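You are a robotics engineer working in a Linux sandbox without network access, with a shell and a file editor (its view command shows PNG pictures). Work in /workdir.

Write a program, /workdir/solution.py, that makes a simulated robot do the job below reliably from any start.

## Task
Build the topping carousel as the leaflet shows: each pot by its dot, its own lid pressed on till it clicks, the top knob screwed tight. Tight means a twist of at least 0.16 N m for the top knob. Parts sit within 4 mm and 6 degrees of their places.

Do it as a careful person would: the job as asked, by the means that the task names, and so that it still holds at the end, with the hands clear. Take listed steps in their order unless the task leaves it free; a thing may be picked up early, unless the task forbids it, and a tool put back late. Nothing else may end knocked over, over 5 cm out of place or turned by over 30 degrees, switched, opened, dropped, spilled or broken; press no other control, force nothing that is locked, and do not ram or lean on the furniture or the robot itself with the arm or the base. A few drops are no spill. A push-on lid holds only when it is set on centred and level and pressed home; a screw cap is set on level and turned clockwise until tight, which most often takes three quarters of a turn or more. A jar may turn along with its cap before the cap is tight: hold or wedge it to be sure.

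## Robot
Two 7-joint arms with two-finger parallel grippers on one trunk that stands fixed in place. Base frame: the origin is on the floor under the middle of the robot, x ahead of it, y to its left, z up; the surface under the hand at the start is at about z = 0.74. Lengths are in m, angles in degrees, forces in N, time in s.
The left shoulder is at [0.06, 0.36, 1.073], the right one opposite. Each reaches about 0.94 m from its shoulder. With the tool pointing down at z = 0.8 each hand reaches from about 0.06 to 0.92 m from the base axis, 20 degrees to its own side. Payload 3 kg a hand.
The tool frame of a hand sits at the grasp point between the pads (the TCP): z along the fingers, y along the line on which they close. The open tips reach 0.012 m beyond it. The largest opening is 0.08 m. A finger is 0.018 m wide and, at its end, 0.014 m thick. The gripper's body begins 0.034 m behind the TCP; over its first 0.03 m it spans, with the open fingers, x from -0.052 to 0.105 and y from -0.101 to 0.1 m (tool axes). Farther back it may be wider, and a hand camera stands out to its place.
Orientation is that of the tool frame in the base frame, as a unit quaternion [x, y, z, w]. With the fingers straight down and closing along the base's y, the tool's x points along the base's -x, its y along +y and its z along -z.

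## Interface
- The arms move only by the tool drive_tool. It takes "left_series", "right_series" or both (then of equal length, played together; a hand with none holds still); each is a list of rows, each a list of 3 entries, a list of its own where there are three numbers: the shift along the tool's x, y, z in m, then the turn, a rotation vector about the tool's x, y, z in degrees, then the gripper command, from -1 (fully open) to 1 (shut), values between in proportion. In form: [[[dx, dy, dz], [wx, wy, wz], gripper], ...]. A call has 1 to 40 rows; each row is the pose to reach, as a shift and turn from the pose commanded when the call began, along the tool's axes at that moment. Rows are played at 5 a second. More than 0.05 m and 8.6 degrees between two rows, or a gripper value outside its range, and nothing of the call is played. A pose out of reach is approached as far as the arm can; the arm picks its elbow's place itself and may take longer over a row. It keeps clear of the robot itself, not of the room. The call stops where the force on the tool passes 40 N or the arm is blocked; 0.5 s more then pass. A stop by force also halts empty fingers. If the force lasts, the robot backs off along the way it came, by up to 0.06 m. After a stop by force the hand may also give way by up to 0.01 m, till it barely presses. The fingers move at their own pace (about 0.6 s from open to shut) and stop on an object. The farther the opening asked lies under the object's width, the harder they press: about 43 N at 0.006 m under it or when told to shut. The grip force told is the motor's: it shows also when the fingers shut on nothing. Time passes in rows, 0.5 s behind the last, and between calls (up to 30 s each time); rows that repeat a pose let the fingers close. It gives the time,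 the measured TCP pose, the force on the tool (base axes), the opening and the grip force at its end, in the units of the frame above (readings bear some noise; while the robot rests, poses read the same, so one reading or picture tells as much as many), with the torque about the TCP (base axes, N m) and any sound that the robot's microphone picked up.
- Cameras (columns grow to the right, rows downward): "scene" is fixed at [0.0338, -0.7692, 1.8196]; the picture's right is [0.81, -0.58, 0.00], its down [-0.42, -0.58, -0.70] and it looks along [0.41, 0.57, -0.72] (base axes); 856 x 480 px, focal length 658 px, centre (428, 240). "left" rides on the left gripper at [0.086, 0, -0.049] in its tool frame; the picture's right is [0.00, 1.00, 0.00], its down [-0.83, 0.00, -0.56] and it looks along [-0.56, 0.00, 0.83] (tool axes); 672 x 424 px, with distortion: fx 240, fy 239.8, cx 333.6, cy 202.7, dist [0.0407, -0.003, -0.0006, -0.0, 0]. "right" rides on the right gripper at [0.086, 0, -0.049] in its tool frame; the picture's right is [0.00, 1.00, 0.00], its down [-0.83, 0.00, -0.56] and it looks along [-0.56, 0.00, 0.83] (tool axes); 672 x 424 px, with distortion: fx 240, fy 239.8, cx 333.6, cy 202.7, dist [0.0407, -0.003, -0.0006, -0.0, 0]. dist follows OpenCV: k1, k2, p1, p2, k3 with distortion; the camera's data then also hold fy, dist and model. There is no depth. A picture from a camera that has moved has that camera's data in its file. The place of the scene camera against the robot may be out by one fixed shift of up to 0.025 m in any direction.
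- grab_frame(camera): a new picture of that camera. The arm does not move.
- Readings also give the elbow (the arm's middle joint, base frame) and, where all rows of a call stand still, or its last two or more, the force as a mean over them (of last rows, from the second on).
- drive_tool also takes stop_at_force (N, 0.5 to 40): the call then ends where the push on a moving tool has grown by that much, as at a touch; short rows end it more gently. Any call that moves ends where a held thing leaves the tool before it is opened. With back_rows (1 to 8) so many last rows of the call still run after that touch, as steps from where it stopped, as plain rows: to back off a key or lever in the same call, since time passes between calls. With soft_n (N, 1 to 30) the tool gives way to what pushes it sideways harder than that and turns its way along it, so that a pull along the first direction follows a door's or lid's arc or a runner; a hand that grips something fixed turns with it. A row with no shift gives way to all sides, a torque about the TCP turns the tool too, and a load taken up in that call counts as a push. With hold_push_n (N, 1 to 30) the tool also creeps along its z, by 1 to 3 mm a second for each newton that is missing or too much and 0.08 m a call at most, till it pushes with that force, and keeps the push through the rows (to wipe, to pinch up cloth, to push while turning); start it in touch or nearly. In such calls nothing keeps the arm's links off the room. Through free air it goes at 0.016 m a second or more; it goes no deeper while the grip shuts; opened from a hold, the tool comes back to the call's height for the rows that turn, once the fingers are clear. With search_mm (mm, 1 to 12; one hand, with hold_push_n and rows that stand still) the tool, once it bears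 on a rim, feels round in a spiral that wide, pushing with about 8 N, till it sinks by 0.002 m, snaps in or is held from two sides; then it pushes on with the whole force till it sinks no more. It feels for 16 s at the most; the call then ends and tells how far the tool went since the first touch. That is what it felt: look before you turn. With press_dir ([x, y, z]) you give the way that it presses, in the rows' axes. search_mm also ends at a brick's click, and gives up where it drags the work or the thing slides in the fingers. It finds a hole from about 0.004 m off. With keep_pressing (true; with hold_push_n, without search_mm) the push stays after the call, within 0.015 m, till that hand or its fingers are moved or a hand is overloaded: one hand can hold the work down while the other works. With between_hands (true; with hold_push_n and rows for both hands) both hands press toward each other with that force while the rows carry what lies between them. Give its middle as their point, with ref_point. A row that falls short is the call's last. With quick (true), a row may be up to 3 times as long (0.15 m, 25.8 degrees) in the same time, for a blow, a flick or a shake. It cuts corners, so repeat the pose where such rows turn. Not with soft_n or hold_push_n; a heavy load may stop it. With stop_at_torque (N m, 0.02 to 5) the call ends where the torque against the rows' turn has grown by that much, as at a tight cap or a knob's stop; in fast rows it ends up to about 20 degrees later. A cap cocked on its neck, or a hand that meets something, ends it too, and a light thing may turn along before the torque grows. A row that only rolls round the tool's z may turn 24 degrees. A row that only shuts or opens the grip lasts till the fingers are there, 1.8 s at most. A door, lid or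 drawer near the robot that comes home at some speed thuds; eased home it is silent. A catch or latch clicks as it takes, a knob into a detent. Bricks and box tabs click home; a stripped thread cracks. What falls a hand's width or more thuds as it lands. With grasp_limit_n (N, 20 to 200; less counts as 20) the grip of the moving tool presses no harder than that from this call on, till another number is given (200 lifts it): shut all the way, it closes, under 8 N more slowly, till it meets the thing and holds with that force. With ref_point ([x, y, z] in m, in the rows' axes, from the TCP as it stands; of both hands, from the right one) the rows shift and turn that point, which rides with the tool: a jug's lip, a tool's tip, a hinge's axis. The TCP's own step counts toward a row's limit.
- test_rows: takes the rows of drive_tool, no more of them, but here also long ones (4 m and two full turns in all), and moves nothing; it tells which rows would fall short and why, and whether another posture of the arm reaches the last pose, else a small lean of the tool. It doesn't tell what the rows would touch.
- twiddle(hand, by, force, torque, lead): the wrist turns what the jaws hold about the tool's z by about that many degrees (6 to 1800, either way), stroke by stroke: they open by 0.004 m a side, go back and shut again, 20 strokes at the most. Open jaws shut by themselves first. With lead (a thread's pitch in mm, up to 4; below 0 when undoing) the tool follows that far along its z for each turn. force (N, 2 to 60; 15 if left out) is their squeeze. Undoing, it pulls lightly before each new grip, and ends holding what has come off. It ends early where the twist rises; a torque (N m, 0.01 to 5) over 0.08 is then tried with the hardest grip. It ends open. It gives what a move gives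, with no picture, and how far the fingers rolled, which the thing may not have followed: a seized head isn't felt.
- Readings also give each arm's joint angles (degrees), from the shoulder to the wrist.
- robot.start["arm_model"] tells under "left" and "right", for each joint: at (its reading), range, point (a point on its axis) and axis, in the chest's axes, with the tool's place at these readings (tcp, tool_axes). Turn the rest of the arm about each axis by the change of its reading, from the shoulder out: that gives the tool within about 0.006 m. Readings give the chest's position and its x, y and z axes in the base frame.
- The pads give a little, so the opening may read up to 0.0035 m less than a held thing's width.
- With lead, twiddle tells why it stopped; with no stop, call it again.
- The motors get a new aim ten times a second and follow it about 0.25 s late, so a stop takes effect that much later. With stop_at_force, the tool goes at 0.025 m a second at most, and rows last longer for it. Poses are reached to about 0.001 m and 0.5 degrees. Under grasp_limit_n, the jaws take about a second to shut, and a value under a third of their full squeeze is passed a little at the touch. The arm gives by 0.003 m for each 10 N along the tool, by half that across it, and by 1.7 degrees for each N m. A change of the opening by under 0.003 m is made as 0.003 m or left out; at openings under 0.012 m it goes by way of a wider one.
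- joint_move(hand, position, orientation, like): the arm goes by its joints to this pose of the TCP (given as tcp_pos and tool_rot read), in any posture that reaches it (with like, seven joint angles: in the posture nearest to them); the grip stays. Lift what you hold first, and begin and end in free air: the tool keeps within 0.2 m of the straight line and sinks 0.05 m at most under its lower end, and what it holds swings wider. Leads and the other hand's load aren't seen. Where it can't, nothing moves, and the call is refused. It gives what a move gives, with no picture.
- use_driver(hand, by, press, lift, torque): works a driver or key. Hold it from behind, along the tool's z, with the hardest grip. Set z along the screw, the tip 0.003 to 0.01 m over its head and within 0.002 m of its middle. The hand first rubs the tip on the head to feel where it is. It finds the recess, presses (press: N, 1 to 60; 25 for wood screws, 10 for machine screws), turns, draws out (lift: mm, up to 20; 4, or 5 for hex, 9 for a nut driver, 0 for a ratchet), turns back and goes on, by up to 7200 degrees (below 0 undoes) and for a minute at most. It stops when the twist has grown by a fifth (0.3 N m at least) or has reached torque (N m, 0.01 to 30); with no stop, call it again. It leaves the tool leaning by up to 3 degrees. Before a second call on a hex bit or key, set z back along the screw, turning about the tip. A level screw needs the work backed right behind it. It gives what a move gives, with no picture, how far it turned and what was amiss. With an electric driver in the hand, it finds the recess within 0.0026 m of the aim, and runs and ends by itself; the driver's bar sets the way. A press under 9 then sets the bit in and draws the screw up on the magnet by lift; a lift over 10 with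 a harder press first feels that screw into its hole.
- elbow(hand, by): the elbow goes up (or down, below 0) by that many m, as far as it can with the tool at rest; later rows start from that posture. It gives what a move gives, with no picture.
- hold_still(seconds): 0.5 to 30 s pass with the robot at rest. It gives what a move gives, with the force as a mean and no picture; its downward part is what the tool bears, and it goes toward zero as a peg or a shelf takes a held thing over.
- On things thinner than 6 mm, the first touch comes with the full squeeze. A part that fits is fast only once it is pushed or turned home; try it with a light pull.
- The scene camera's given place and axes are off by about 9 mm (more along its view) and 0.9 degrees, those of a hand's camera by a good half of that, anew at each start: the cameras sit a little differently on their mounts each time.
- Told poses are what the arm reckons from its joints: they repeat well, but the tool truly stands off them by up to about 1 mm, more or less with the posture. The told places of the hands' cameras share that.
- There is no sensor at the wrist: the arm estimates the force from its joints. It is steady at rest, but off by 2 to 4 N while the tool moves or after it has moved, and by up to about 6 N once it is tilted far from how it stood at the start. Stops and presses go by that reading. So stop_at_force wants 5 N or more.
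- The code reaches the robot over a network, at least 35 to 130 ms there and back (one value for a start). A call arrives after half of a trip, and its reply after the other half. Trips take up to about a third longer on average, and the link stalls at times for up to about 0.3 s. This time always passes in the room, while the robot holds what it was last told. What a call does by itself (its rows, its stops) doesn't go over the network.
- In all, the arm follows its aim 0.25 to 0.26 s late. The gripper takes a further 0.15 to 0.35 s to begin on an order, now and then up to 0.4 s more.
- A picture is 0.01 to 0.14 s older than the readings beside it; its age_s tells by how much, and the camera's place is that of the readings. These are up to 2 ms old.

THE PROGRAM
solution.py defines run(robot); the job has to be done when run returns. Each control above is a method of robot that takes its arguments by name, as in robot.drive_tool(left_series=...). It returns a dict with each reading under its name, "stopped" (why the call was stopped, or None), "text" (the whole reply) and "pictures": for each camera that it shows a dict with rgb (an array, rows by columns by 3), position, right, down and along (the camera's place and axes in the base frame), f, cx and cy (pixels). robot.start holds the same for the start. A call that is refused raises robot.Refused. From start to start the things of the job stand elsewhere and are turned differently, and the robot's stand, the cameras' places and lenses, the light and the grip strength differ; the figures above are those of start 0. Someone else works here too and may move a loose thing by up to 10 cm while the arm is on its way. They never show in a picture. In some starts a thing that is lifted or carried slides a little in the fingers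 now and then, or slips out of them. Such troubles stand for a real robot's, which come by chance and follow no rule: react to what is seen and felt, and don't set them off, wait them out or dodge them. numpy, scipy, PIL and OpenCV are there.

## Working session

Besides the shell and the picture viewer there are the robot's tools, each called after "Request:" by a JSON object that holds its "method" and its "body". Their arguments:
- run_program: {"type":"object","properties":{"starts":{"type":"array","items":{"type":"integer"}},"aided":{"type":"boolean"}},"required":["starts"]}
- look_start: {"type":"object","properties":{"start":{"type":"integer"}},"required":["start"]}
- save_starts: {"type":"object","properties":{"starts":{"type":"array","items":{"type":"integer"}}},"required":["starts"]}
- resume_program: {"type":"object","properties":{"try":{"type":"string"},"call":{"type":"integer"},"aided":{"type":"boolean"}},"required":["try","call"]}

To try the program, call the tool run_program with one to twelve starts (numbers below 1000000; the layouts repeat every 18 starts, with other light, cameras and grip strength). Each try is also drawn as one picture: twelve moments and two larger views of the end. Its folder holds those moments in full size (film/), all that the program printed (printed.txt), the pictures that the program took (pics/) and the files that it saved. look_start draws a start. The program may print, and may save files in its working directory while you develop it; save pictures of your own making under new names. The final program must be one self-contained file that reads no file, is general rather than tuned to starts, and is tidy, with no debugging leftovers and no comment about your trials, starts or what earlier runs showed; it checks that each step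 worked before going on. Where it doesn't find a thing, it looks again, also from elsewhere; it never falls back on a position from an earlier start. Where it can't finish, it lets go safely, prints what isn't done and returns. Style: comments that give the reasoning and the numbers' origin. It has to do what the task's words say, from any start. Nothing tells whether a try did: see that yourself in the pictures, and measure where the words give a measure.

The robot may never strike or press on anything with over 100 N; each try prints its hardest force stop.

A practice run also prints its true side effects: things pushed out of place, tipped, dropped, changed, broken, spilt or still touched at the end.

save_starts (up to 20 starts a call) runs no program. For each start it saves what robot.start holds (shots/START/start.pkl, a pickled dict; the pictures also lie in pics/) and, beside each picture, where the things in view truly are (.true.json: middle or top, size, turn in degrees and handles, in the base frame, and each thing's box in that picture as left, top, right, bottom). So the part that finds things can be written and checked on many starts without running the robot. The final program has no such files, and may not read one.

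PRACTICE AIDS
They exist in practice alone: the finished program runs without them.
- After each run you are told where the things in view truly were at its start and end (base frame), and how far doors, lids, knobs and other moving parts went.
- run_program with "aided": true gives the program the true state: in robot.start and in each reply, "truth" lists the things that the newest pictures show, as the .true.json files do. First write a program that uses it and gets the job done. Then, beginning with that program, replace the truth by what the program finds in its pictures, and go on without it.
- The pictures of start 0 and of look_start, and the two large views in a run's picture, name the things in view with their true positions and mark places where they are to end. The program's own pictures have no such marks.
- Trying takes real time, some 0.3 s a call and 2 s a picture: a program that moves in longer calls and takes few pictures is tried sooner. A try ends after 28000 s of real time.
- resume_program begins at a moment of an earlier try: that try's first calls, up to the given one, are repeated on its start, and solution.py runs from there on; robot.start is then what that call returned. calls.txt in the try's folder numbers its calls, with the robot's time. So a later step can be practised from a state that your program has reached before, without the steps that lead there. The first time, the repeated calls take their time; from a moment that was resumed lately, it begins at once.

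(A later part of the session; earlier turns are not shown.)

```bash
cd /workdir; wc -l dev/src/*; cat dev/src/10_head* dev/src/20_shapes*
```

```text
    73 dev/src/10_head.py
   207 dev/src/20_shapes.py
   417 dev/src/30_vision.py
   225 dev/src/40_arm.py
   329 dev/src/50_table.py
   627 dev/src/60_job.py
  1878 total
"""Builds the topping carousel of the leaflet.

Order of the leaflet: bearing ring, turntable, six pots, six lids, spacer column,
bottle tier, knob, two bottles.

Everything is found with the hand cameras. Each part has a small model of its edges,
which is fitted to the pictures. The same fit, over views from several sides, tells how
each camera sits on its mount. A part is looked at again just before it is gripped,
in the fingers just before it is set down, and once more after the hand has left it.

Lengths are in m and angles in degrees. The sizes of parts and hand were measured in
hand-camera pictures and by the grip's opening, unless the robot's description gives them.
"""
import collections
import contextlib
import copy
import itertools

import cv2
import numpy as np
from scipy.linalg import block_diag
from scipy.spatial.transform import Rotation

TABLE_Z = 0.74           # given with the robot
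TRAY_FLOOR = 0.004       # the trays' floors lie this far above the table
TRAY_RIM = 0.009         # and their rims this far
UP = np.array([0.0, 0.0, 1.0])


class Trouble(Exception):
    """A step went wrong in a way that a fresh look and another try may mend."""


def about_z(degrees):
    return Rotation.from_euler("z", degrees, degrees=True).as_matrix()


def heading(degrees):
    return np.array([np.cos(np.radians(degrees)), np.sin(np.radians(degrees)), 0.0])


def bearing(vector):
    return np.degrees(np.arctan2(vector[1], vector[0]))


def wrap(degrees, period=360):
    return (degrees + period / 2) % period - period / 2


def apart(a, b):
    """Distance between two places, seen from above."""
    return float(np.hypot(a[0] - b[0], a[1] - b[1]))


def at_height(place, z):
    return np.array([place[0], place[1], z])


def ramp(x, zero, one):
    return np.clip((x - zero) / (one - zero), 0, 1)


def tool_rotation(yaw, pitch):
    """The tool's axes, with the jaws closing along a level line.

    At yaw 0 and pitch 0 the fingers point down and the camera is on the robot's side.
    A pitch above 0 lowers the camera; one below 0 lifts it over the fingertips.
    """
    yaw, pitch = np.broadcast_arrays(yaw, pitch)
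    turn = Rotation.from_euler("ZY", np.stack([yaw, -pitch], -1), degrees=True)
    return turn.as_matrix() @ np.diag([-1.0, 1.0, -1.0])


# ---------------------------------------------------------------------------- the parts

# The turntable's dots, counter-clockwise from its own x axis, as the leaflet draws them.
DOTS = ("orange", "purple", "yellow", "red", "white", "green")
ORDER = ("ring", "turntable",
         *(f"{colour} {kind}" for kind in ("pot", "lid")
           for colour in ("yellow", "purple", "orange", "green", "white", "red")),
         "spacer", "tier", "knob", "green bottle", "red bottle")
FLAT = ("turntable", "tier")                   # the two wide parts, whose yaw matters
WELL_CIRCLE, DOT_CIRCLE = 0.087, 0.047
TIER_WELL = 0.054        # from the tier's bore to either bottle well


def circle(radius, z, x=0.0, y=0.0, start=0.0, sweep=360.0):
    """Points and tangents along a level circle or arc."""
    count = max(4, int(np.clip(radius / 0.0008, 16, 90) * sweep / 360))
    angle = np.radians(start + (np.arange(count) + 0.5) * sweep / count)
    cos, sin = np.cos(angle), np.sin(angle)
    return np.c_[x + radius * cos, y + radius * sin, z + 0 * cos, -sin, cos, 0 * cos]


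def hidden(points, eye, cylinders):
    """Which points are hidden from the eye by upright cylinders (x, y, r, low, high)."""
    x, y, radius, low, high = cylinders.T
    ray = eye - points
    rise = np.where(abs(ray[:, 2:]) < 1e-6, 1e-6, ray[:, 2:])
    ends = (low - points[:, 2:]) / rise, (high - 2e-4 - points[:, 2:]) / rise
    first, last = np.maximum(np.minimum(*ends), 0), np.minimum(np.maximum(*ends), 1)
    dx, dy = x - points[:, :1], y - points[:, 1:2]
    nearest = (dx * ray[:, :1] + dy * ray[:, 1:2]) / ((ray[:, :2] ** 2).sum(1)[:, None] + 1e-12)
    nearest = np.minimum(np.maximum(nearest, first), last)
    miss = np.hypot(dx - nearest * ray[:, :1], dy - nearest * ray[:, 1:2])
    return ((first < last) & (miss < radius - 2e-4)).any(1)


class Shape:
    """A part's form, with the origin in the middle of its underside.

    profile: (radius, height) of its turned body; edges: its sharp edges;
    core: (radius, height) of level discs that show its colour;
    grip: where along its axis it is held, and the opening read then;
    fallen: the same for when it has fallen over.
    """

    def __init__(self, profile, edges, core, grip=None, fallen=None, plates=()):
        self.profile, self.edges, self.core = np.array(profile), np.vstack(edges), core
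        self.grip, self.fallen = grip, fallen or grip
        self.walls = np.array([(*a, *b) for a, b in itertools.pairwise(profile)
                               if b[1] - a[1] > 0.003])
        steps = [(0, 0, r0 + (r1 - r0) * (i + (r1 < r0)) / n,
                  z0 + (z1 - z0) * i / n, z0 + (z1 - z0) * (i + 1) / n)
                 for r0, z0, r1, z1 in self.walls
                 for n in [1 if r0 == r1 else 4] for i in range(n)]
        self.cylinders = np.array(steps + list(plates))
        self.pieces = [np.vstack([circle(radius, z, x, y)[:, :3] for z in (low, high)])
                       for x, y, radius, low, high in self.cylinders]
        self.height = self.profile[-1, 1]
        self.radius = max(np.hypot(*piece[:, :2].T).max() for piece in self.pieces)
        underside = [circle(radius, 0)[:, :3] for radius in np.arange(0.01, profile[0][0], 0.02)]
        self.skin = np.vstack(self.pieces + underside)[::2]

    def outline(self, eye):
        """Points and tangents of the edges and silhouettes that show from this eye."""
        parts = [self.edges]
        distance, azimuth = np.hypot(*eye[:2]), np.arctan2(eye[1], eye[0])
        for r0, z0, r1, z1 in self.walls:
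            slope = (r1 - r0) / (z1 - z0)
            cosine = (r0 + slope * (eye[2] - z0)) / max(distance, 1e-6)
            if abs(cosine) < 0.95:
                along = np.linspace(0.15, 0.85, int(np.clip((z1 - z0) / 0.003, 3, 16)))
                radius, z = r0 + (r1 - r0) * along, z0 + (z1 - z0) * along
                for angle in azimuth + np.arccos(cosine) * np.array([-1, 1]):
                    cos, sin = np.cos(angle), np.sin(angle)
                    parts.append(np.c_[radius * cos, radius * sin, z,
                                       np.tile([slope * cos, slope * sin, 1], (len(z), 1))])
        parts = np.vstack(parts)
        return parts[~hidden(parts[:, :3], eye, self.cylinders)]


def around(radius, size, z):
    return [circle(size, z, *(radius * heading(60 * i))[:2]) for i in range(6)]


BORE = 0.0053
TIER_SIDES = np.array([(x, y, 0.014, 1, 0, 0) for x in np.linspace(-0.05, 0.05, 16)
                       for y in (-0.027, 0.027)])
SHAPES = {
    "foot": Shape([(0.0943, 0), (0.0943, 0.024), (0.005, 0.024), (0.005, 0.166),
                   (0.004, 0.166), (0.004, 0.179)],
                  [circle(0.0943, 0.024)], [(0.085, 0.024)]),
    "ring": Shape([(0.027, 0), (0.027, 0.012)],
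                  [circle(0.027, 0), circle(0.027, 0.012), circle(BORE, 0.012)],
                  [(0.023, 0.012)], grip=(0.0148, 0.0517), fallen=(0.006, 0.0525)),
    "turntable": Shape([(0.12, 0), (0.12, 0.014), (0.017, 0.014), (0.017, 0.04)],
                       [circle(0.12, 0.014), circle(0.017, 0.04), circle(BORE, 0.04),
                        *around(WELL_CIRCLE, 0.0245, 0.014), *around(DOT_CIRCLE, 0.0083, 0.014)],
                       [(0.11, 0.014)], grip=(0.0295, 0.0338)),
    "pot": Shape([(0.0228, 0), (0.0263, 0.0323), (0.0244, 0.0323), (0.0244, 0.043)],
                 [circle(0.0228, 0), circle(0.0263, 0.0323), circle(0.0244, 0.043),
                  circle(0.0218, 0.043)],
                 [(0.019, 0.012), (0.021, 0.04)], grip=(0.034, 0.0502), fallen=(0.03, 0.0502)),
    "lid": Shape([(0.028, 0), (0.028, 0.015)],
                 [circle(0.028, 0), circle(0.024, 0), circle(0.028, 0.015)],
                 [(0.024, 0.015)], grip=(0.016, 0.054), fallen=(0.0075, 0.055)),
    "spacer": Shape([(0.013, 0), (0.013, 0.06)],
                    [circle(0.013, 0), circle(0.013, 0.06), circle(BORE, 0.06)],
                    [(0.01, 0.01), (0.01, 0.03), (0.01, 0.055)], grip=(0.045, 0.025)),
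    "tier": Shape([(0.013, 0.014), (0.013, 0.03)],
                  [circle(0.013, 0.03), circle(BORE, 0.03), TIER_SIDES,
                   circle(0.019, 0.014, TIER_WELL), circle(0.019, 0.014, -TIER_WELL),
                   circle(0.027, 0.014, 0.053, 0, -90, 180), circle(0.027, 0.014, -0.053, 0, 90, 180)],
                  [(0.024, 0.014)], grip=(0.0285, 0.025),
                  plates=[(x, 0, 0.027, 0, 0.014) for x in np.linspace(-0.053, 0.053, 7)]),
    "knob": Shape([(0.0157, 0), (0.0157, 0.023), (0.0087, 0.0284)],
                  [circle(0.0157, 0), circle(0.0157, 0.023), circle(0.0087, 0.0284)],
                  [(0.012, 0.01), (0.012, 0.023)], grip=(0.016, 0.0313)),
    "bottle": Shape([(0.018, 0), (0.018, 0.054), (0.0088, 0.069), (0.0088, 0.076),
                     (0.0098, 0.076), (0.0098, 0.09)],
                    [circle(0.018, 0), circle(0.018, 0.018), circle(0.018, 0.042),
                     circle(0.0098, 0.09)],
                    [(0.012, 0.008), (0.012, 0.055), (0.007, 0.082)],
                    grip=(0.082, 0.0204), fallen=(0.045, 0.0355)),
}
SPINDLE_TIP = TABLE_Z + SHAPES["foot"].height
# Height above the table of each part that goes on the spindle: the parts below it, added up.
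STACK = {"ring": 0.024, "turntable": 0.036, "spacer": 0.076, "tier": 0.136, "knob": 0.166}


def dip(pitch):
    """How much lower a leaning fingertip (0.018 wide, 0.012 long) reaches than an upright one."""
    lean = np.radians(abs(pitch))
    return 0.009 * np.sin(lean) - 0.012 * (1 - np.cos(lean))


class Thing:
    """One part and what is known of its whereabouts."""

    def __init__(self, kind, colour):
        self.kind, self.colour, self.shape = kind, colour, SHAPES[kind]
        self.name = f"{colour} {kind}" if kind in ("pot", "lid", "bottle") else kind
        self.pos, self.rot = None, np.eye(3)
        self.done = self.doubted = False

    def put(self, pos, rot):
        """The same thing in another pose."""
        other = copy.copy(self)
        other.pos, other.rot = pos, rot
        return other

    def turn_over(self):
        self.pos, self.rot = self.to_base(self.shape.height * UP), self.rot * [1, -1, -1]

    @property
    def yaw(self):
        return bearing(self.rot[:, 0])

    @property
    def tilt(self):
        return np.degrees(np.arccos(np.clip(self.rot[2, 2], -1, 1)))

    @property
    def top(self):
        return self.to_base(self.shape.skin)[:, 2].max()

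    @property
    def bottom(self):
        return self.to_base(self.shape.skin)[:, 2].min()

    @property
    def width(self):
        return (self.shape.grip if self.tilt < 35 else self.shape.fallen)[1]

    def grip_point(self, yaw, pitch, shallow):
        """Where the TCP goes. A shallow grip (up to 1) draws the hand back, to reach farther or
        to stay over a tray's rim, but leaves 0.005 m of the thing between the fingertips."""
        point = self.to_base([0, 0, (self.shape.grip if self.tilt < 35 else self.shape.fallen)[0]])
        if self.tilt < 35:
            point[2] += dip(pitch)
        else:
            point[2] = max(point[2], self.bottom + 0.016 + dip(pitch))
        leeway = np.clip(self.top + dip(pitch) - point[2] + 0.007, 0, 0.008 if self.tilt < 35 else 0.004)
        return point - shallow * leeway * tool_rotation(yaw, pitch)[..., 2]

    def to_base(self, points):
        return self.pos + np.asarray(points) @ self.rot.T

    def to_own(self, points):
        return (points - self.pos) @ self.rot

    def outline(self, view, others=()):
        """Edge points and tangents that this view should show, in the base frame."""
        own = self.shape.outline(self.to_own(view.eye))
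        points, tangents = self.to_base(own[:, :3]), own[:, 3:] @ self.rot.T
        keep = view.sees(points) & self.in_the_open(points, view, others)
        return points[keep], tangents[keep]

    def in_plain_view(self, view, others):
        whole = self.shape.outline(self.to_own(view.eye))
        return len(self.outline(view, others)[0]) > 0.7 * len(whole)

    def in_the_open(self, points, view, others):
        shown = np.ones(len(points), bool)
        for other in others:
            if other.name != self.name and apart(other.pos, self.pos) < other.shape.radius + 0.15:
                shown &= ~hidden(other.to_own(points), other.to_own(view.eye), other.shape.cylinders)
        return shown
```

```bash
cd /workdir; cat dev/src/30_vision*
```

```text
# ---------------------------------------------------------------------------- the hand

OPEN = 0.08
CLEARANCE = 0.016        # how much wider than a part the fingers open to pass it


def finger_boxes(width):
    """Both fingers as boxes (x, y, z from; x, y, z to): pad, slanted middle and root."""
    one = np.array([(-0.0095, 0, -0.006, 0.0095, 0.0145, 0.012),
                    (-0.0105, 0, -0.014, 0.0105, 0.020, -0.006),
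                    (-0.0105, 0.008, -0.034, 0.0105, 0.025, -0.014)])
    one[:, [1, 4]] += width / 2
    return np.vstack([one, one[:, [0, 4, 2, 3, 1, 5]] * [1, -1, 1, 1, -1, 1]])


# Palm, the block opposite the camera, the camera on its stick, and the wrist.
BODY_BOXES = np.array([(-0.032, -0.102, -0.1, 0.032, 0.102, -0.034),
                       (-0.054, -0.045, -0.13, 0.0, 0.045, -0.044),
                       (0.072, -0.026, -0.09, 0.112, 0.026, -0.034),
                       (0.0, -0.02, -0.115, 0.1, 0.02, -0.08),
                       (-0.05, -0.05, -0.27, 0.05, 0.05, -0.1)])


def corners(box):
    return np.array(list(itertools.product(*box.reshape(2, 3).T)))


def surface(boxes, spacing):
    """Points all over the faces of some boxes."""
    points = []
    for box in boxes:
        lines = [np.linspace(a, b, int((b - a) / spacing) + 2) for a, b in box.reshape(2, 3).T]
        grid = np.stack(np.meshgrid(*lines), -1).reshape(-1, 3)
        points.append(grid[((grid == box[:3]) | (grid == box[3:])).any(1)])
    return np.vstack(points)


# The points lie close enough for the spindle not to slip between them.
BODY = surface(BODY_BOXES, 0.012)
# From the wrist's middle, with y along the sixth joint's axis and z towards the elbow.
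FOREARM = surface(np.array([(-0.055, -0.12, -0.04, 0.055, 0.12, 0.2),
                            (-0.06, -0.08, 0.2, 0.06, 0.08, 0.32)]), 0.014)
HALF_BALL = np.array([np.cos(drop) * heading(azimuth) - np.sin(drop) * UP
                      for drop in np.radians([0, 30, 60, 85]) for azimuth in range(0, 360, 30)])


# ---------------------------------------------------------------------------- seeing

# Hue (degrees), least saturation and least brightness of each colour after white balance.
# The ranges take in both a pot and its filling.
HUES = {"red": (-12, 11, 0.55, 0.2), "orange": (17, 35, 0.66, 0.5),
        "yellow": (41, 58, 0.55, 0.5), "green": (66, 150, 0.35, 0.12),
        "purple": (-105, -24, 0.27, 0.2), "brass": (30, 52, 0.55, 0.25),
        "wood": (27, 42, 0.42, 0.35)}
SEEN = 0.25              # edges match by 0.3 to 0.9 on a part, and by less than this beside it
TABLE_TINT = np.array([1.12, 1.0, 0.82])       # the table's colour when marble shows neutral


def faint_slope(brightness):
    """The slope, in grey levels a pixel, of an edge that counts by half. The cameras' grain
    makes about 1 and the wood's figure up to 3 in full light; in shadow, all edges are fainter."""
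    return np.clip(1 + 0.04 * brightness, 2, 5)


class Camera:
    """What is learnt about a hand camera: its true seat on the mount and its tint."""

    def __init__(self, picture, tcp, tool):
        eye, axes = self.told(picture)
        self.eye_in_tool, self.axes_in_tool = (eye - tcp) @ tool, tool.T @ axes
        self.forget()

    def forget(self):
        self.shift, self.turn, self.gain = np.zeros(3), np.eye(3), np.ones(3)
        self.doubt = 0.01                      # how far the seat may still be off

    def balance(self, views):
        """Set the white balance from the strip of table in front of the trays."""
        floor = Floor(views)
        strip = (floor.x > 0.3) & (floor.x < 0.48) & (abs(floor.y - 0.15) < 0.45)
        laid = [floor.seen(view, view.image, TABLE_Z) for view in views]
        colour = np.median(np.vstack([image[strip & (weight > 0.5)] for image, weight in laid]), 0)
        self.gain = TABLE_TINT / (colour / colour[1])
        for view in views:
            view.refresh()

    @staticmethod
    def told(picture):
        axes = np.column_stack([picture["right"], picture["down"], picture["along"]])
        return np.array(picture["position"], float), Rotation.from_matrix(axes).as_matrix()


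class View:
    """A picture with the camera's place and the pose of the hand that took it."""

    def __init__(self, picture, camera, width):
        self.camera, self.width = camera, width
        self.told_eye, self.told_axes = camera.told(picture)
        self.tool = self.told_axes @ camera.axes_in_tool.T
        self.tcp = self.told_eye - self.tool @ camera.eye_in_tool
        self.focal = np.array([picture["f"], picture.get("fy", picture["f"])])
        self.centre = np.array([picture["cx"], picture["cy"]])
        self.lens = np.array(picture.get("dist", np.zeros(5)), float)
        self.image = cv2.GaussianBlur(picture["rgb"].astype(np.float32), (0, 0), 0.7)
        self.tensor = None
        self.refresh()

    def refresh(self):
        """Take over the camera's latest calibration."""
        self.eye = self.told_eye + self.told_axes @ self.camera.shift
        self.axes = self.told_axes @ self.camera.turn
        self.paints = {}
        # The fingers, and the palm's rounded edge as it shows at the picture's border.
        self.hand = (np.vstack([finger_boxes(self.width), (-0.03, -0.1, -0.04, 0.012, 0.1, -0.034)])
                     + self.camera.doubt * np.array([-1, -1, -1, 1, 1, 1]))
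        self.free = np.ones(self.image.shape[:2], np.uint8)
        for box in self.hand:
            outline = self.project(self.tcp + corners(box) @ self.tool.T)
            cv2.fillConvexPoly(self.free, cv2.convexHull(outline.round().astype(np.int32)), 0)

    def project(self, points):
        local = (points - self.eye) @ self.axes
        depth = np.maximum(local[..., 2], 1e-3)
        x, y = np.clip(local[..., 0] / depth, -3, 3), np.clip(local[..., 1] / depth, -3, 3)
        k1, k2, p1, p2, k3 = self.lens
        r2 = x * x + y * y
        bounded = np.minimum(r2, 4)            # the lens formula folds back far outside the frame
        scale = 1 + bounded * (k1 + bounded * (k2 + bounded * k3))
        return np.stack([x * scale + 2 * p1 * x * y + p2 * (r2 + 2 * x * x),
                         y * scale + 2 * p2 * x * y + p1 * (r2 + 2 * y * y)],
                        -1) * self.focal + self.centre

    @staticmethod
    def sample(image, pixels, mode=cv2.INTER_LINEAR):
        grid = pixels.reshape(pixels.shape[0], -1, 2).astype(np.float32)
        values = cv2.remap(image, grid, None, mode)
        return values.reshape(pixels.shape[:-1] + image.shape[2:])

    def sees(self, points):
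        """Which points lie in the frame and not behind the hand."""
        pixels = self.project(points)
        framed = ((pixels > 4) & (pixels < np.array(self.free.shape[::-1]) - 5)).all(1)
        eye, ray = (self.eye - self.tcp) @ self.tool, (points - self.eye) @ self.tool
        walls = (self.hand.reshape(-1, 2, 3) - eye) / (ray[:, None, None] + 1e-12)
        enters, leaves = walls.min(2).max(2), walls.max(2).min(2)
        return framed & ~((enters < np.minimum(leaves, 1)) & (leaves > 0)).any(1)

    def paint(self, colour):
        """How well each pixel matches a named colour, from 0 to 1."""
        if not self.paints:
            balanced = self.image * self.camera.gain.astype(np.float32)
            hue, saturation, value = cv2.split(cv2.cvtColor(balanced, cv2.COLOR_RGB2HSV))
            # The cameras set their exposure themselves: brightness counts against the picture's.
            self.paints["hsv"] = wrap(hue), saturation, value / np.median(value[::4, ::4])
        if colour not in self.paints:
            hue, saturation, value = self.paints["hsv"]
            if colour == "black":              # 0.2 to 0.35 on the black parts, 0.3 to 0.45 on a tray
                match = ramp(value, 0.55, 0.2) * ramp(saturation, 0.6, 0.4)
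            elif colour == "white":
                match = ramp(saturation, 0.22, 0.13) * ramp(value, 0.6, 0.9)
            else:
                low, high, strong, bright = HUES[colour]
                match = (ramp(hue, low - 6, low) * ramp(hue, high + 6, high)
                         * ramp(saturation, strong - 0.12, strong) * ramp(value, bright / 2, bright))
            self.paints[colour] = match.astype(np.float32)
        return self.paints[colour]

    def normals(self, points, tangents):
        pixels = self.project(points)
        along = self.project(points + 1e-4 * tangents) - pixels
        along /= np.linalg.norm(along, axis=1)[:, None] + 1e-12
        return pixels, along, along[:, ::-1] * [1, -1]

    def find_edges(self, points, tangents, reach):
        """For each model point, how many pixels away the nearest clear edge runs."""
        pixels, along, normal = self.normals(points, tangents)
        steps = np.arange(-reach - 1, reach + 1.01, 0.5)
        probes = (pixels[:, None, None] + normal[:, None, None] * steps[:, None, None]
                  + along[:, None, None] * np.array([[-1.2], [0], [1.2]]))
        colours = self.sample(self.image, probes, cv2.INTER_CUBIC).mean(2)
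        slope = np.linalg.norm(colours[:, 2:] - colours[:, :-2], axis=2)
        before, here, after, steps = slope[:, :-2], slope[:, 1:-1], slope[:, 2:], steps[2:-2]
        merit = np.where((here >= before) & (here >= after), here, 0) * np.exp(-(steps / reach) ** 2)
        best = np.arange(len(points)), merit.argmax(1)
        bend = np.minimum(before[best] - 2 * here[best] + after[best], -1e-6)
        offset = steps[best[1]] + np.clip(0.25 * (before[best] - after[best]) / bend, -0.5, 0.5)
        return offset, normal, ramp(here[best] / faint_slope(colours.mean((1, 2))), 0.4, 1.4) * (merit[best] > 0)

    def edge_match(self, points, tangents, shifts):
        """How well the picture's edges run along the model's, summed, at each shift."""
        if self.tensor is None:
            soft = cv2.GaussianBlur(self.image, (0, 0), 0.7)
            gx, gy = (cv2.Sobel(soft, cv2.CV_32F, *order, scale=0.125) for order in ((1, 0), (0, 1)))
            tensor = np.stack([(gx * gx - gy * gy).sum(2), 2 * (gx * gy).sum(2)], -1)
            self.tensor = tensor / ((gx * gx + gy * gy).sum(2) + faint_slope(soft.mean(2)) ** 2)[..., None]
        normal = self.normals(points, tangents)[2]
        doubled = np.c_[normal[:, 0] ** 2 - normal[:, 1] ** 2, 2 * normal.prod(1)]
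        return (self.sample(self.tensor, self.project(points + shifts[:, None])) * doubled).sum((1, 2))


def adjust(views, things, slack, others=(), reaches=(4, 2.5, 1.5, 1.5), camera=None, yaw=0):
    """Move things until their outlines lie on the edges of the pictures.

    slack says how far they are expected to be off: along and about x, y and z, with these
    axes turned by yaw. If a camera is named, its seat on the mount is fitted as well.
    """
    spread = np.r_[slack[:3], np.radians(slack[3:])] + 1e-7
    frame = np.kron(np.eye(2), about_z(yaw))
    seat = np.diag([0.008 ** -2] * 3 + [np.radians(1) ** -2] * 3)   # as the description gives it
    stiffness = block_diag(*[frame @ np.diag(spread ** -2) @ frame.T] * len(things),
                           *[seat] * bool(camera))
    moved = np.zeros(len(stiffness))
    for reach in reaches:
        blocks = []
        for view, (index, thing) in itertools.product(views, enumerate(things)):
            points, tangents = thing.outline(view, others)
            if len(points) < 8:
                continue
            offset, normal, weight = view.find_edges(points, tangents, reach)
            probes = view.project(points[:, None] + 1e-5 * np.vstack([np.zeros(3), np.eye(3)]))
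            pull = np.einsum("nij,nj->ni", probes[:, 1:] - probes[:, :1], normal) / 1e-5
            slopes, columns = np.c_[pull, np.cross(points - thing.pos, pull)], 6 * index + np.arange(6)
            if camera:
                slopes = np.c_[slopes, -pull @ view.told_axes,
                               -np.cross(points - view.eye, pull) @ view.axes]
                columns = np.r_[columns, len(moved) - 6 + np.arange(6)]
            blocks.append((columns, slopes, offset, weight))
        step = np.zeros(len(moved))
        for _ in range(6):                     # reweighting lets stray edges drop out
            system, load = stiffness.copy(), -stiffness @ moved
            for columns, slopes, offset, weight in blocks:
                miss = (offset - slopes @ step[columns]) / (0.4 * reach)
                weighted = slopes.T * weight / (1 + miss ** 2) ** 2
                system[np.ix_(columns, columns)] += weighted @ slopes
                load[columns] += weighted @ offset
            step = np.linalg.solve(system, load)
        moved += step
        for thing, change in zip(things, step.reshape(-1, 6)):
            thing.pos = thing.pos + change[:3]
            thing.rot = Rotation.from_rotvec(change[3:]).as_matrix() @ thing.rot
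        if camera:
            camera.shift = camera.shift + step[-6:-3]
            camera.turn = camera.turn @ Rotation.from_rotvec(step[-3:]).as_matrix()
            for view in views:
                view.refresh()


def align(views, thing, span, others=(), turns=(0,), lifts=(0,), step=0.002):
    """Put a thing where, within span, its outline best meets edges, and tell how well it does."""
    line = np.arange(-span, span + 1e-6, step)
    shifts = np.array(list(itertools.product(line, line, lifts)))
    start, best = thing.rot, (-np.inf, np.zeros(3), thing.rot)
    for turn in turns:
        thing.rot = about_z(turn) @ start
        total, count = np.zeros(len(shifts)), 0
        for view in views:
            points, tangents = thing.outline(view, others)
            if len(points) >= 8:
                every = 1 + len(points) // 160
                total += view.edge_match(points[::every], tangents[::every], shifts)
                count += len(points[::every])
        # Where the pictures can't decide, the present estimate wins.
        score = (total / (count + 10) - 0.03 * np.linalg.norm(shifts, axis=1) / span
                 - 0.001 * abs(turn))
        if score.max() > best[0]:
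            best = score.max(), shifts[score.argmax()], thing.rot
    thing.pos, thing.rot = thing.pos + best[1], best[2]
    return best[0]


def evidence(views, thing, others=(), ballast=15):
    """How well a thing's edges and its colour show where it is thought to be (each 0 to 1).

    A few points alone prove nothing, so some more, the ballast, count as missed.
    """
    edges, colours = [0.0, ballast], [0.0, 3.0]
    discs = np.vstack([circle(radius * part, z)[::2, :3] for radius, z in thing.shape.core
                       for part in (0.55, 0.9)])
    for view in views:
        points, tangents = thing.outline(view, others)
        if len(points) >= 8:
            match = view.edge_match(points, tangents, np.zeros((1, 3)))
            edges = np.add(edges, [match[0], len(points)])
        points = thing.to_base(discs)
        points = points[view.sees(points) & thing.in_the_open(points, view, others)]
        if len(points):
            match = view.sample(view.paint(thing.colour), view.project(points))
            colours = np.add(colours, [match.sum(), len(match)])
    return edges[0] / edges[1], colours[0] / colours[1]


def shows_other_face(view, lid, others):
    """Whether a close view shows that a lid lies the other way round than was thought.

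    Only its open face has an inner edge. That matches by 0.75 or more, a closed face by under 0.2.
    """
    eye = lid.to_own(view.eye)
    edge = circle(0.024, lid.shape.height * (eye[2] > 0))
    points, tangents = lid.to_base(edge[:, :3]), edge[:, 3:] @ lid.rot.T
    shown = view.sees(points) & lid.in_the_open(points, view, others)
    if shown.mean() < 0.5 or abs(eye[2]) < 0.4 * np.linalg.norm(eye):      # too little of it shows
        return False
    match = view.edge_match(points[shown], tangents[shown], np.zeros((1, 3)))[0] / shown.sum()
    note("face", lid.name, "eye %.2f match %.2f" % (eye[2] / np.linalg.norm(eye), match))  # DBG
    return (match > 0.45) == (eye[2] > 0)


class Floor:
    """Pictures laid onto a grid over the part of the table that the arms can reach."""

    STEP = 0.004

    def __init__(self, views):
        self.views, self.pixels = views, {}
        self.x, self.y = np.meshgrid(np.arange(0.2, 1.06, self.STEP),
                                     np.arange(-0.75, 1.1, self.STEP), indexing="ij")
        self.points = np.stack([self.x, self.y], -1)

    def seen(self, view, image, z):
        """A picture laid onto the level z, and where it has anything to tell."""
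        if (view, z) not in self.pixels:
            pixels = view.project(np.stack([self.x, self.y, z + 0 * self.x], -1))
            # Flatter than some 35 degrees, things hide one another too much.
            steep = ramp(np.hypot(self.x - view.eye[0], self.y - view.eye[1]) / (view.eye[2] - z), 1.5, 0.8)
            weight = view.sample(view.free, pixels) * steep
            self.pixels[view, z] = pixels.astype(np.float32), weight.astype(np.float32)
        pixels, weight = self.pixels[view, z]
        return view.sample(image, pixels), weight

    def mean(self, images, z):
        maps = [self.seen(view, image, z) for view, image in zip(self.views, images)]
        return sum(m * weight for m, weight in maps) / (sum(weight for _, weight in maps) + 0.1)

    def stencil(self, reach, yaw):
        """For the cells round a middle one, how far they lie from it along and across a yaw."""
        line = np.arange(-int(reach / self.STEP), int(reach / self.STEP) + 1) * self.STEP
        return abs(np.tensordot(about_z(-yaw)[:2, :2], np.meshgrid(line, line, indexing="ij"), 1))

    def smooth(self, values, radius, half_length=0.0, yaw=0.0):
        """The mean over a disc, or over a bar with round ends."""
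        along, across = self.stencil(radius + half_length, yaw)
        kernel = np.hypot(np.maximum(along - half_length, 0), across) <= radius
        return cv2.filter2D(values, -1, np.float32(kernel / kernel.sum()))

    def framed(self, values, size, yaw):
        """By how much the values just inside a rectangle's border pass those just outside it."""
        along, across = self.stencil(0.65 * max(size), yaw)
        out = np.maximum(along - size[0] / 2, across - size[1] / 2) / 0.006
        kernel = -out * np.exp(-out ** 2 / 2)
        return cv2.filter2D(values, -1, np.float32(kernel / kernel[kernel > 0].sum()))

    def near(self, place, radius):
        return np.hypot(self.x - place[0], self.y - place[1]) < radius

    def peaks(self, scores, count, spacing=0.03, least=0.05):
        """The best places in a stack of score maps, each with its map's number."""
        score, found = np.max(scores, 0), []
        while len(found) < count and score.max() > least:
            best = np.unravel_index(score.argmax(), score.shape)
            found.append((self.points[best], np.argmax([layer[best] for layer in scores])))
            score[self.near(self.points[best], spacing)] = 0
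        return found

    def standing(self, thing, allowed):
        """Places and yaws where the views show the thing's colour through its whole
        height, and not all round it."""
        paints = [view.paint(thing.colour) for view in self.views]
        cuts = [(radius, self.mean(paints, TABLE_Z + TRAY_FLOOR / 2 + z)) for radius, z in thing.shape.core]
        half_length, yaws = (TIER_WELL, range(0, 180, 15)) if thing.kind == "tier" else (0, [0])
        scores = []
        for yaw in yaws:
            inside = [self.smooth(cut, radius, half_length, yaw) for radius, cut in cuts]
            round_about = self.smooth(cuts[-1][1], cuts[-1][0] + 0.025, half_length, yaw)
            scores.append(allowed * ((np.mean(inside, 0) + np.min(inside, 0)) / 2 - 0.7 * round_about))
        return [(place, yaws[layer]) for place, layer in self.peaks(scores, 8)]

    def blobs(self, thing, others, heights):
        """Places, not far above the given heights, where the views agree on a patch of the
        thing's colour that no other thing accounts for."""
        paints = [view.paint(thing.colour).copy() for view in self.views]
        for (view, paint), other in itertools.product(zip(self.views, paints), others):
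            for piece in other.shape.pieces * (other.colour == thing.colour):
                outline = view.project(other.to_base(piece)).round().astype(np.int32)
                cv2.fillConvexPoly(paint, cv2.convexHull(outline), 0)
        radius, support = 0.8 * thing.shape.core[0][0], cv2.dilate(heights, np.ones((13, 13)))
        levels, scores = np.arange(TABLE_Z + 0.012, SPINDLE_TIP + 0.02, 0.01), []
        for z in levels:
            cut = self.mean(paints, z)
            scores.append((self.smooth(cut, radius) - 0.7 * self.smooth(cut, radius + 0.03))
                          * (z > heights) * (z < support + 0.04))
        return [at_height(place, levels[layer]) for place, layer in self.peaks(scores, 3)]


class Relief:
    """A map of heights in cells of 2 mm, to keep the hands clear of things."""

    STEP, CORNER, SIZE = 0.002, np.array([0.1, -0.9]), (560, 1100)

    def __init__(self, heights):
        self.heights = np.full(self.SIZE, heights, np.float32)

    @classmethod
    def cells(cls, points):
        return np.clip(((points[..., :2] - cls.CORNER) / cls.STEP).round().astype(np.int32),
                       0, np.subtract(cls.SIZE, 1))

    def at(self, points):
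        return self.heights[tuple(np.moveaxis(self.cells(points), -1, 0))]

    def draw(self, points, z):
        """Set the height under a convex body."""
        cv2.fillConvexPoly(self.heights, cv2.convexHull(np.int32(self.cells(points)[:, ::-1])), float(z))

    def widened(self, margin):
        size = 2 * round(margin / self.STEP) + 1
        return Relief(cv2.dilate(self.heights, cv2.getStructuringElement(cv2.MORPH_ELLIPSE, (size, size))))
```

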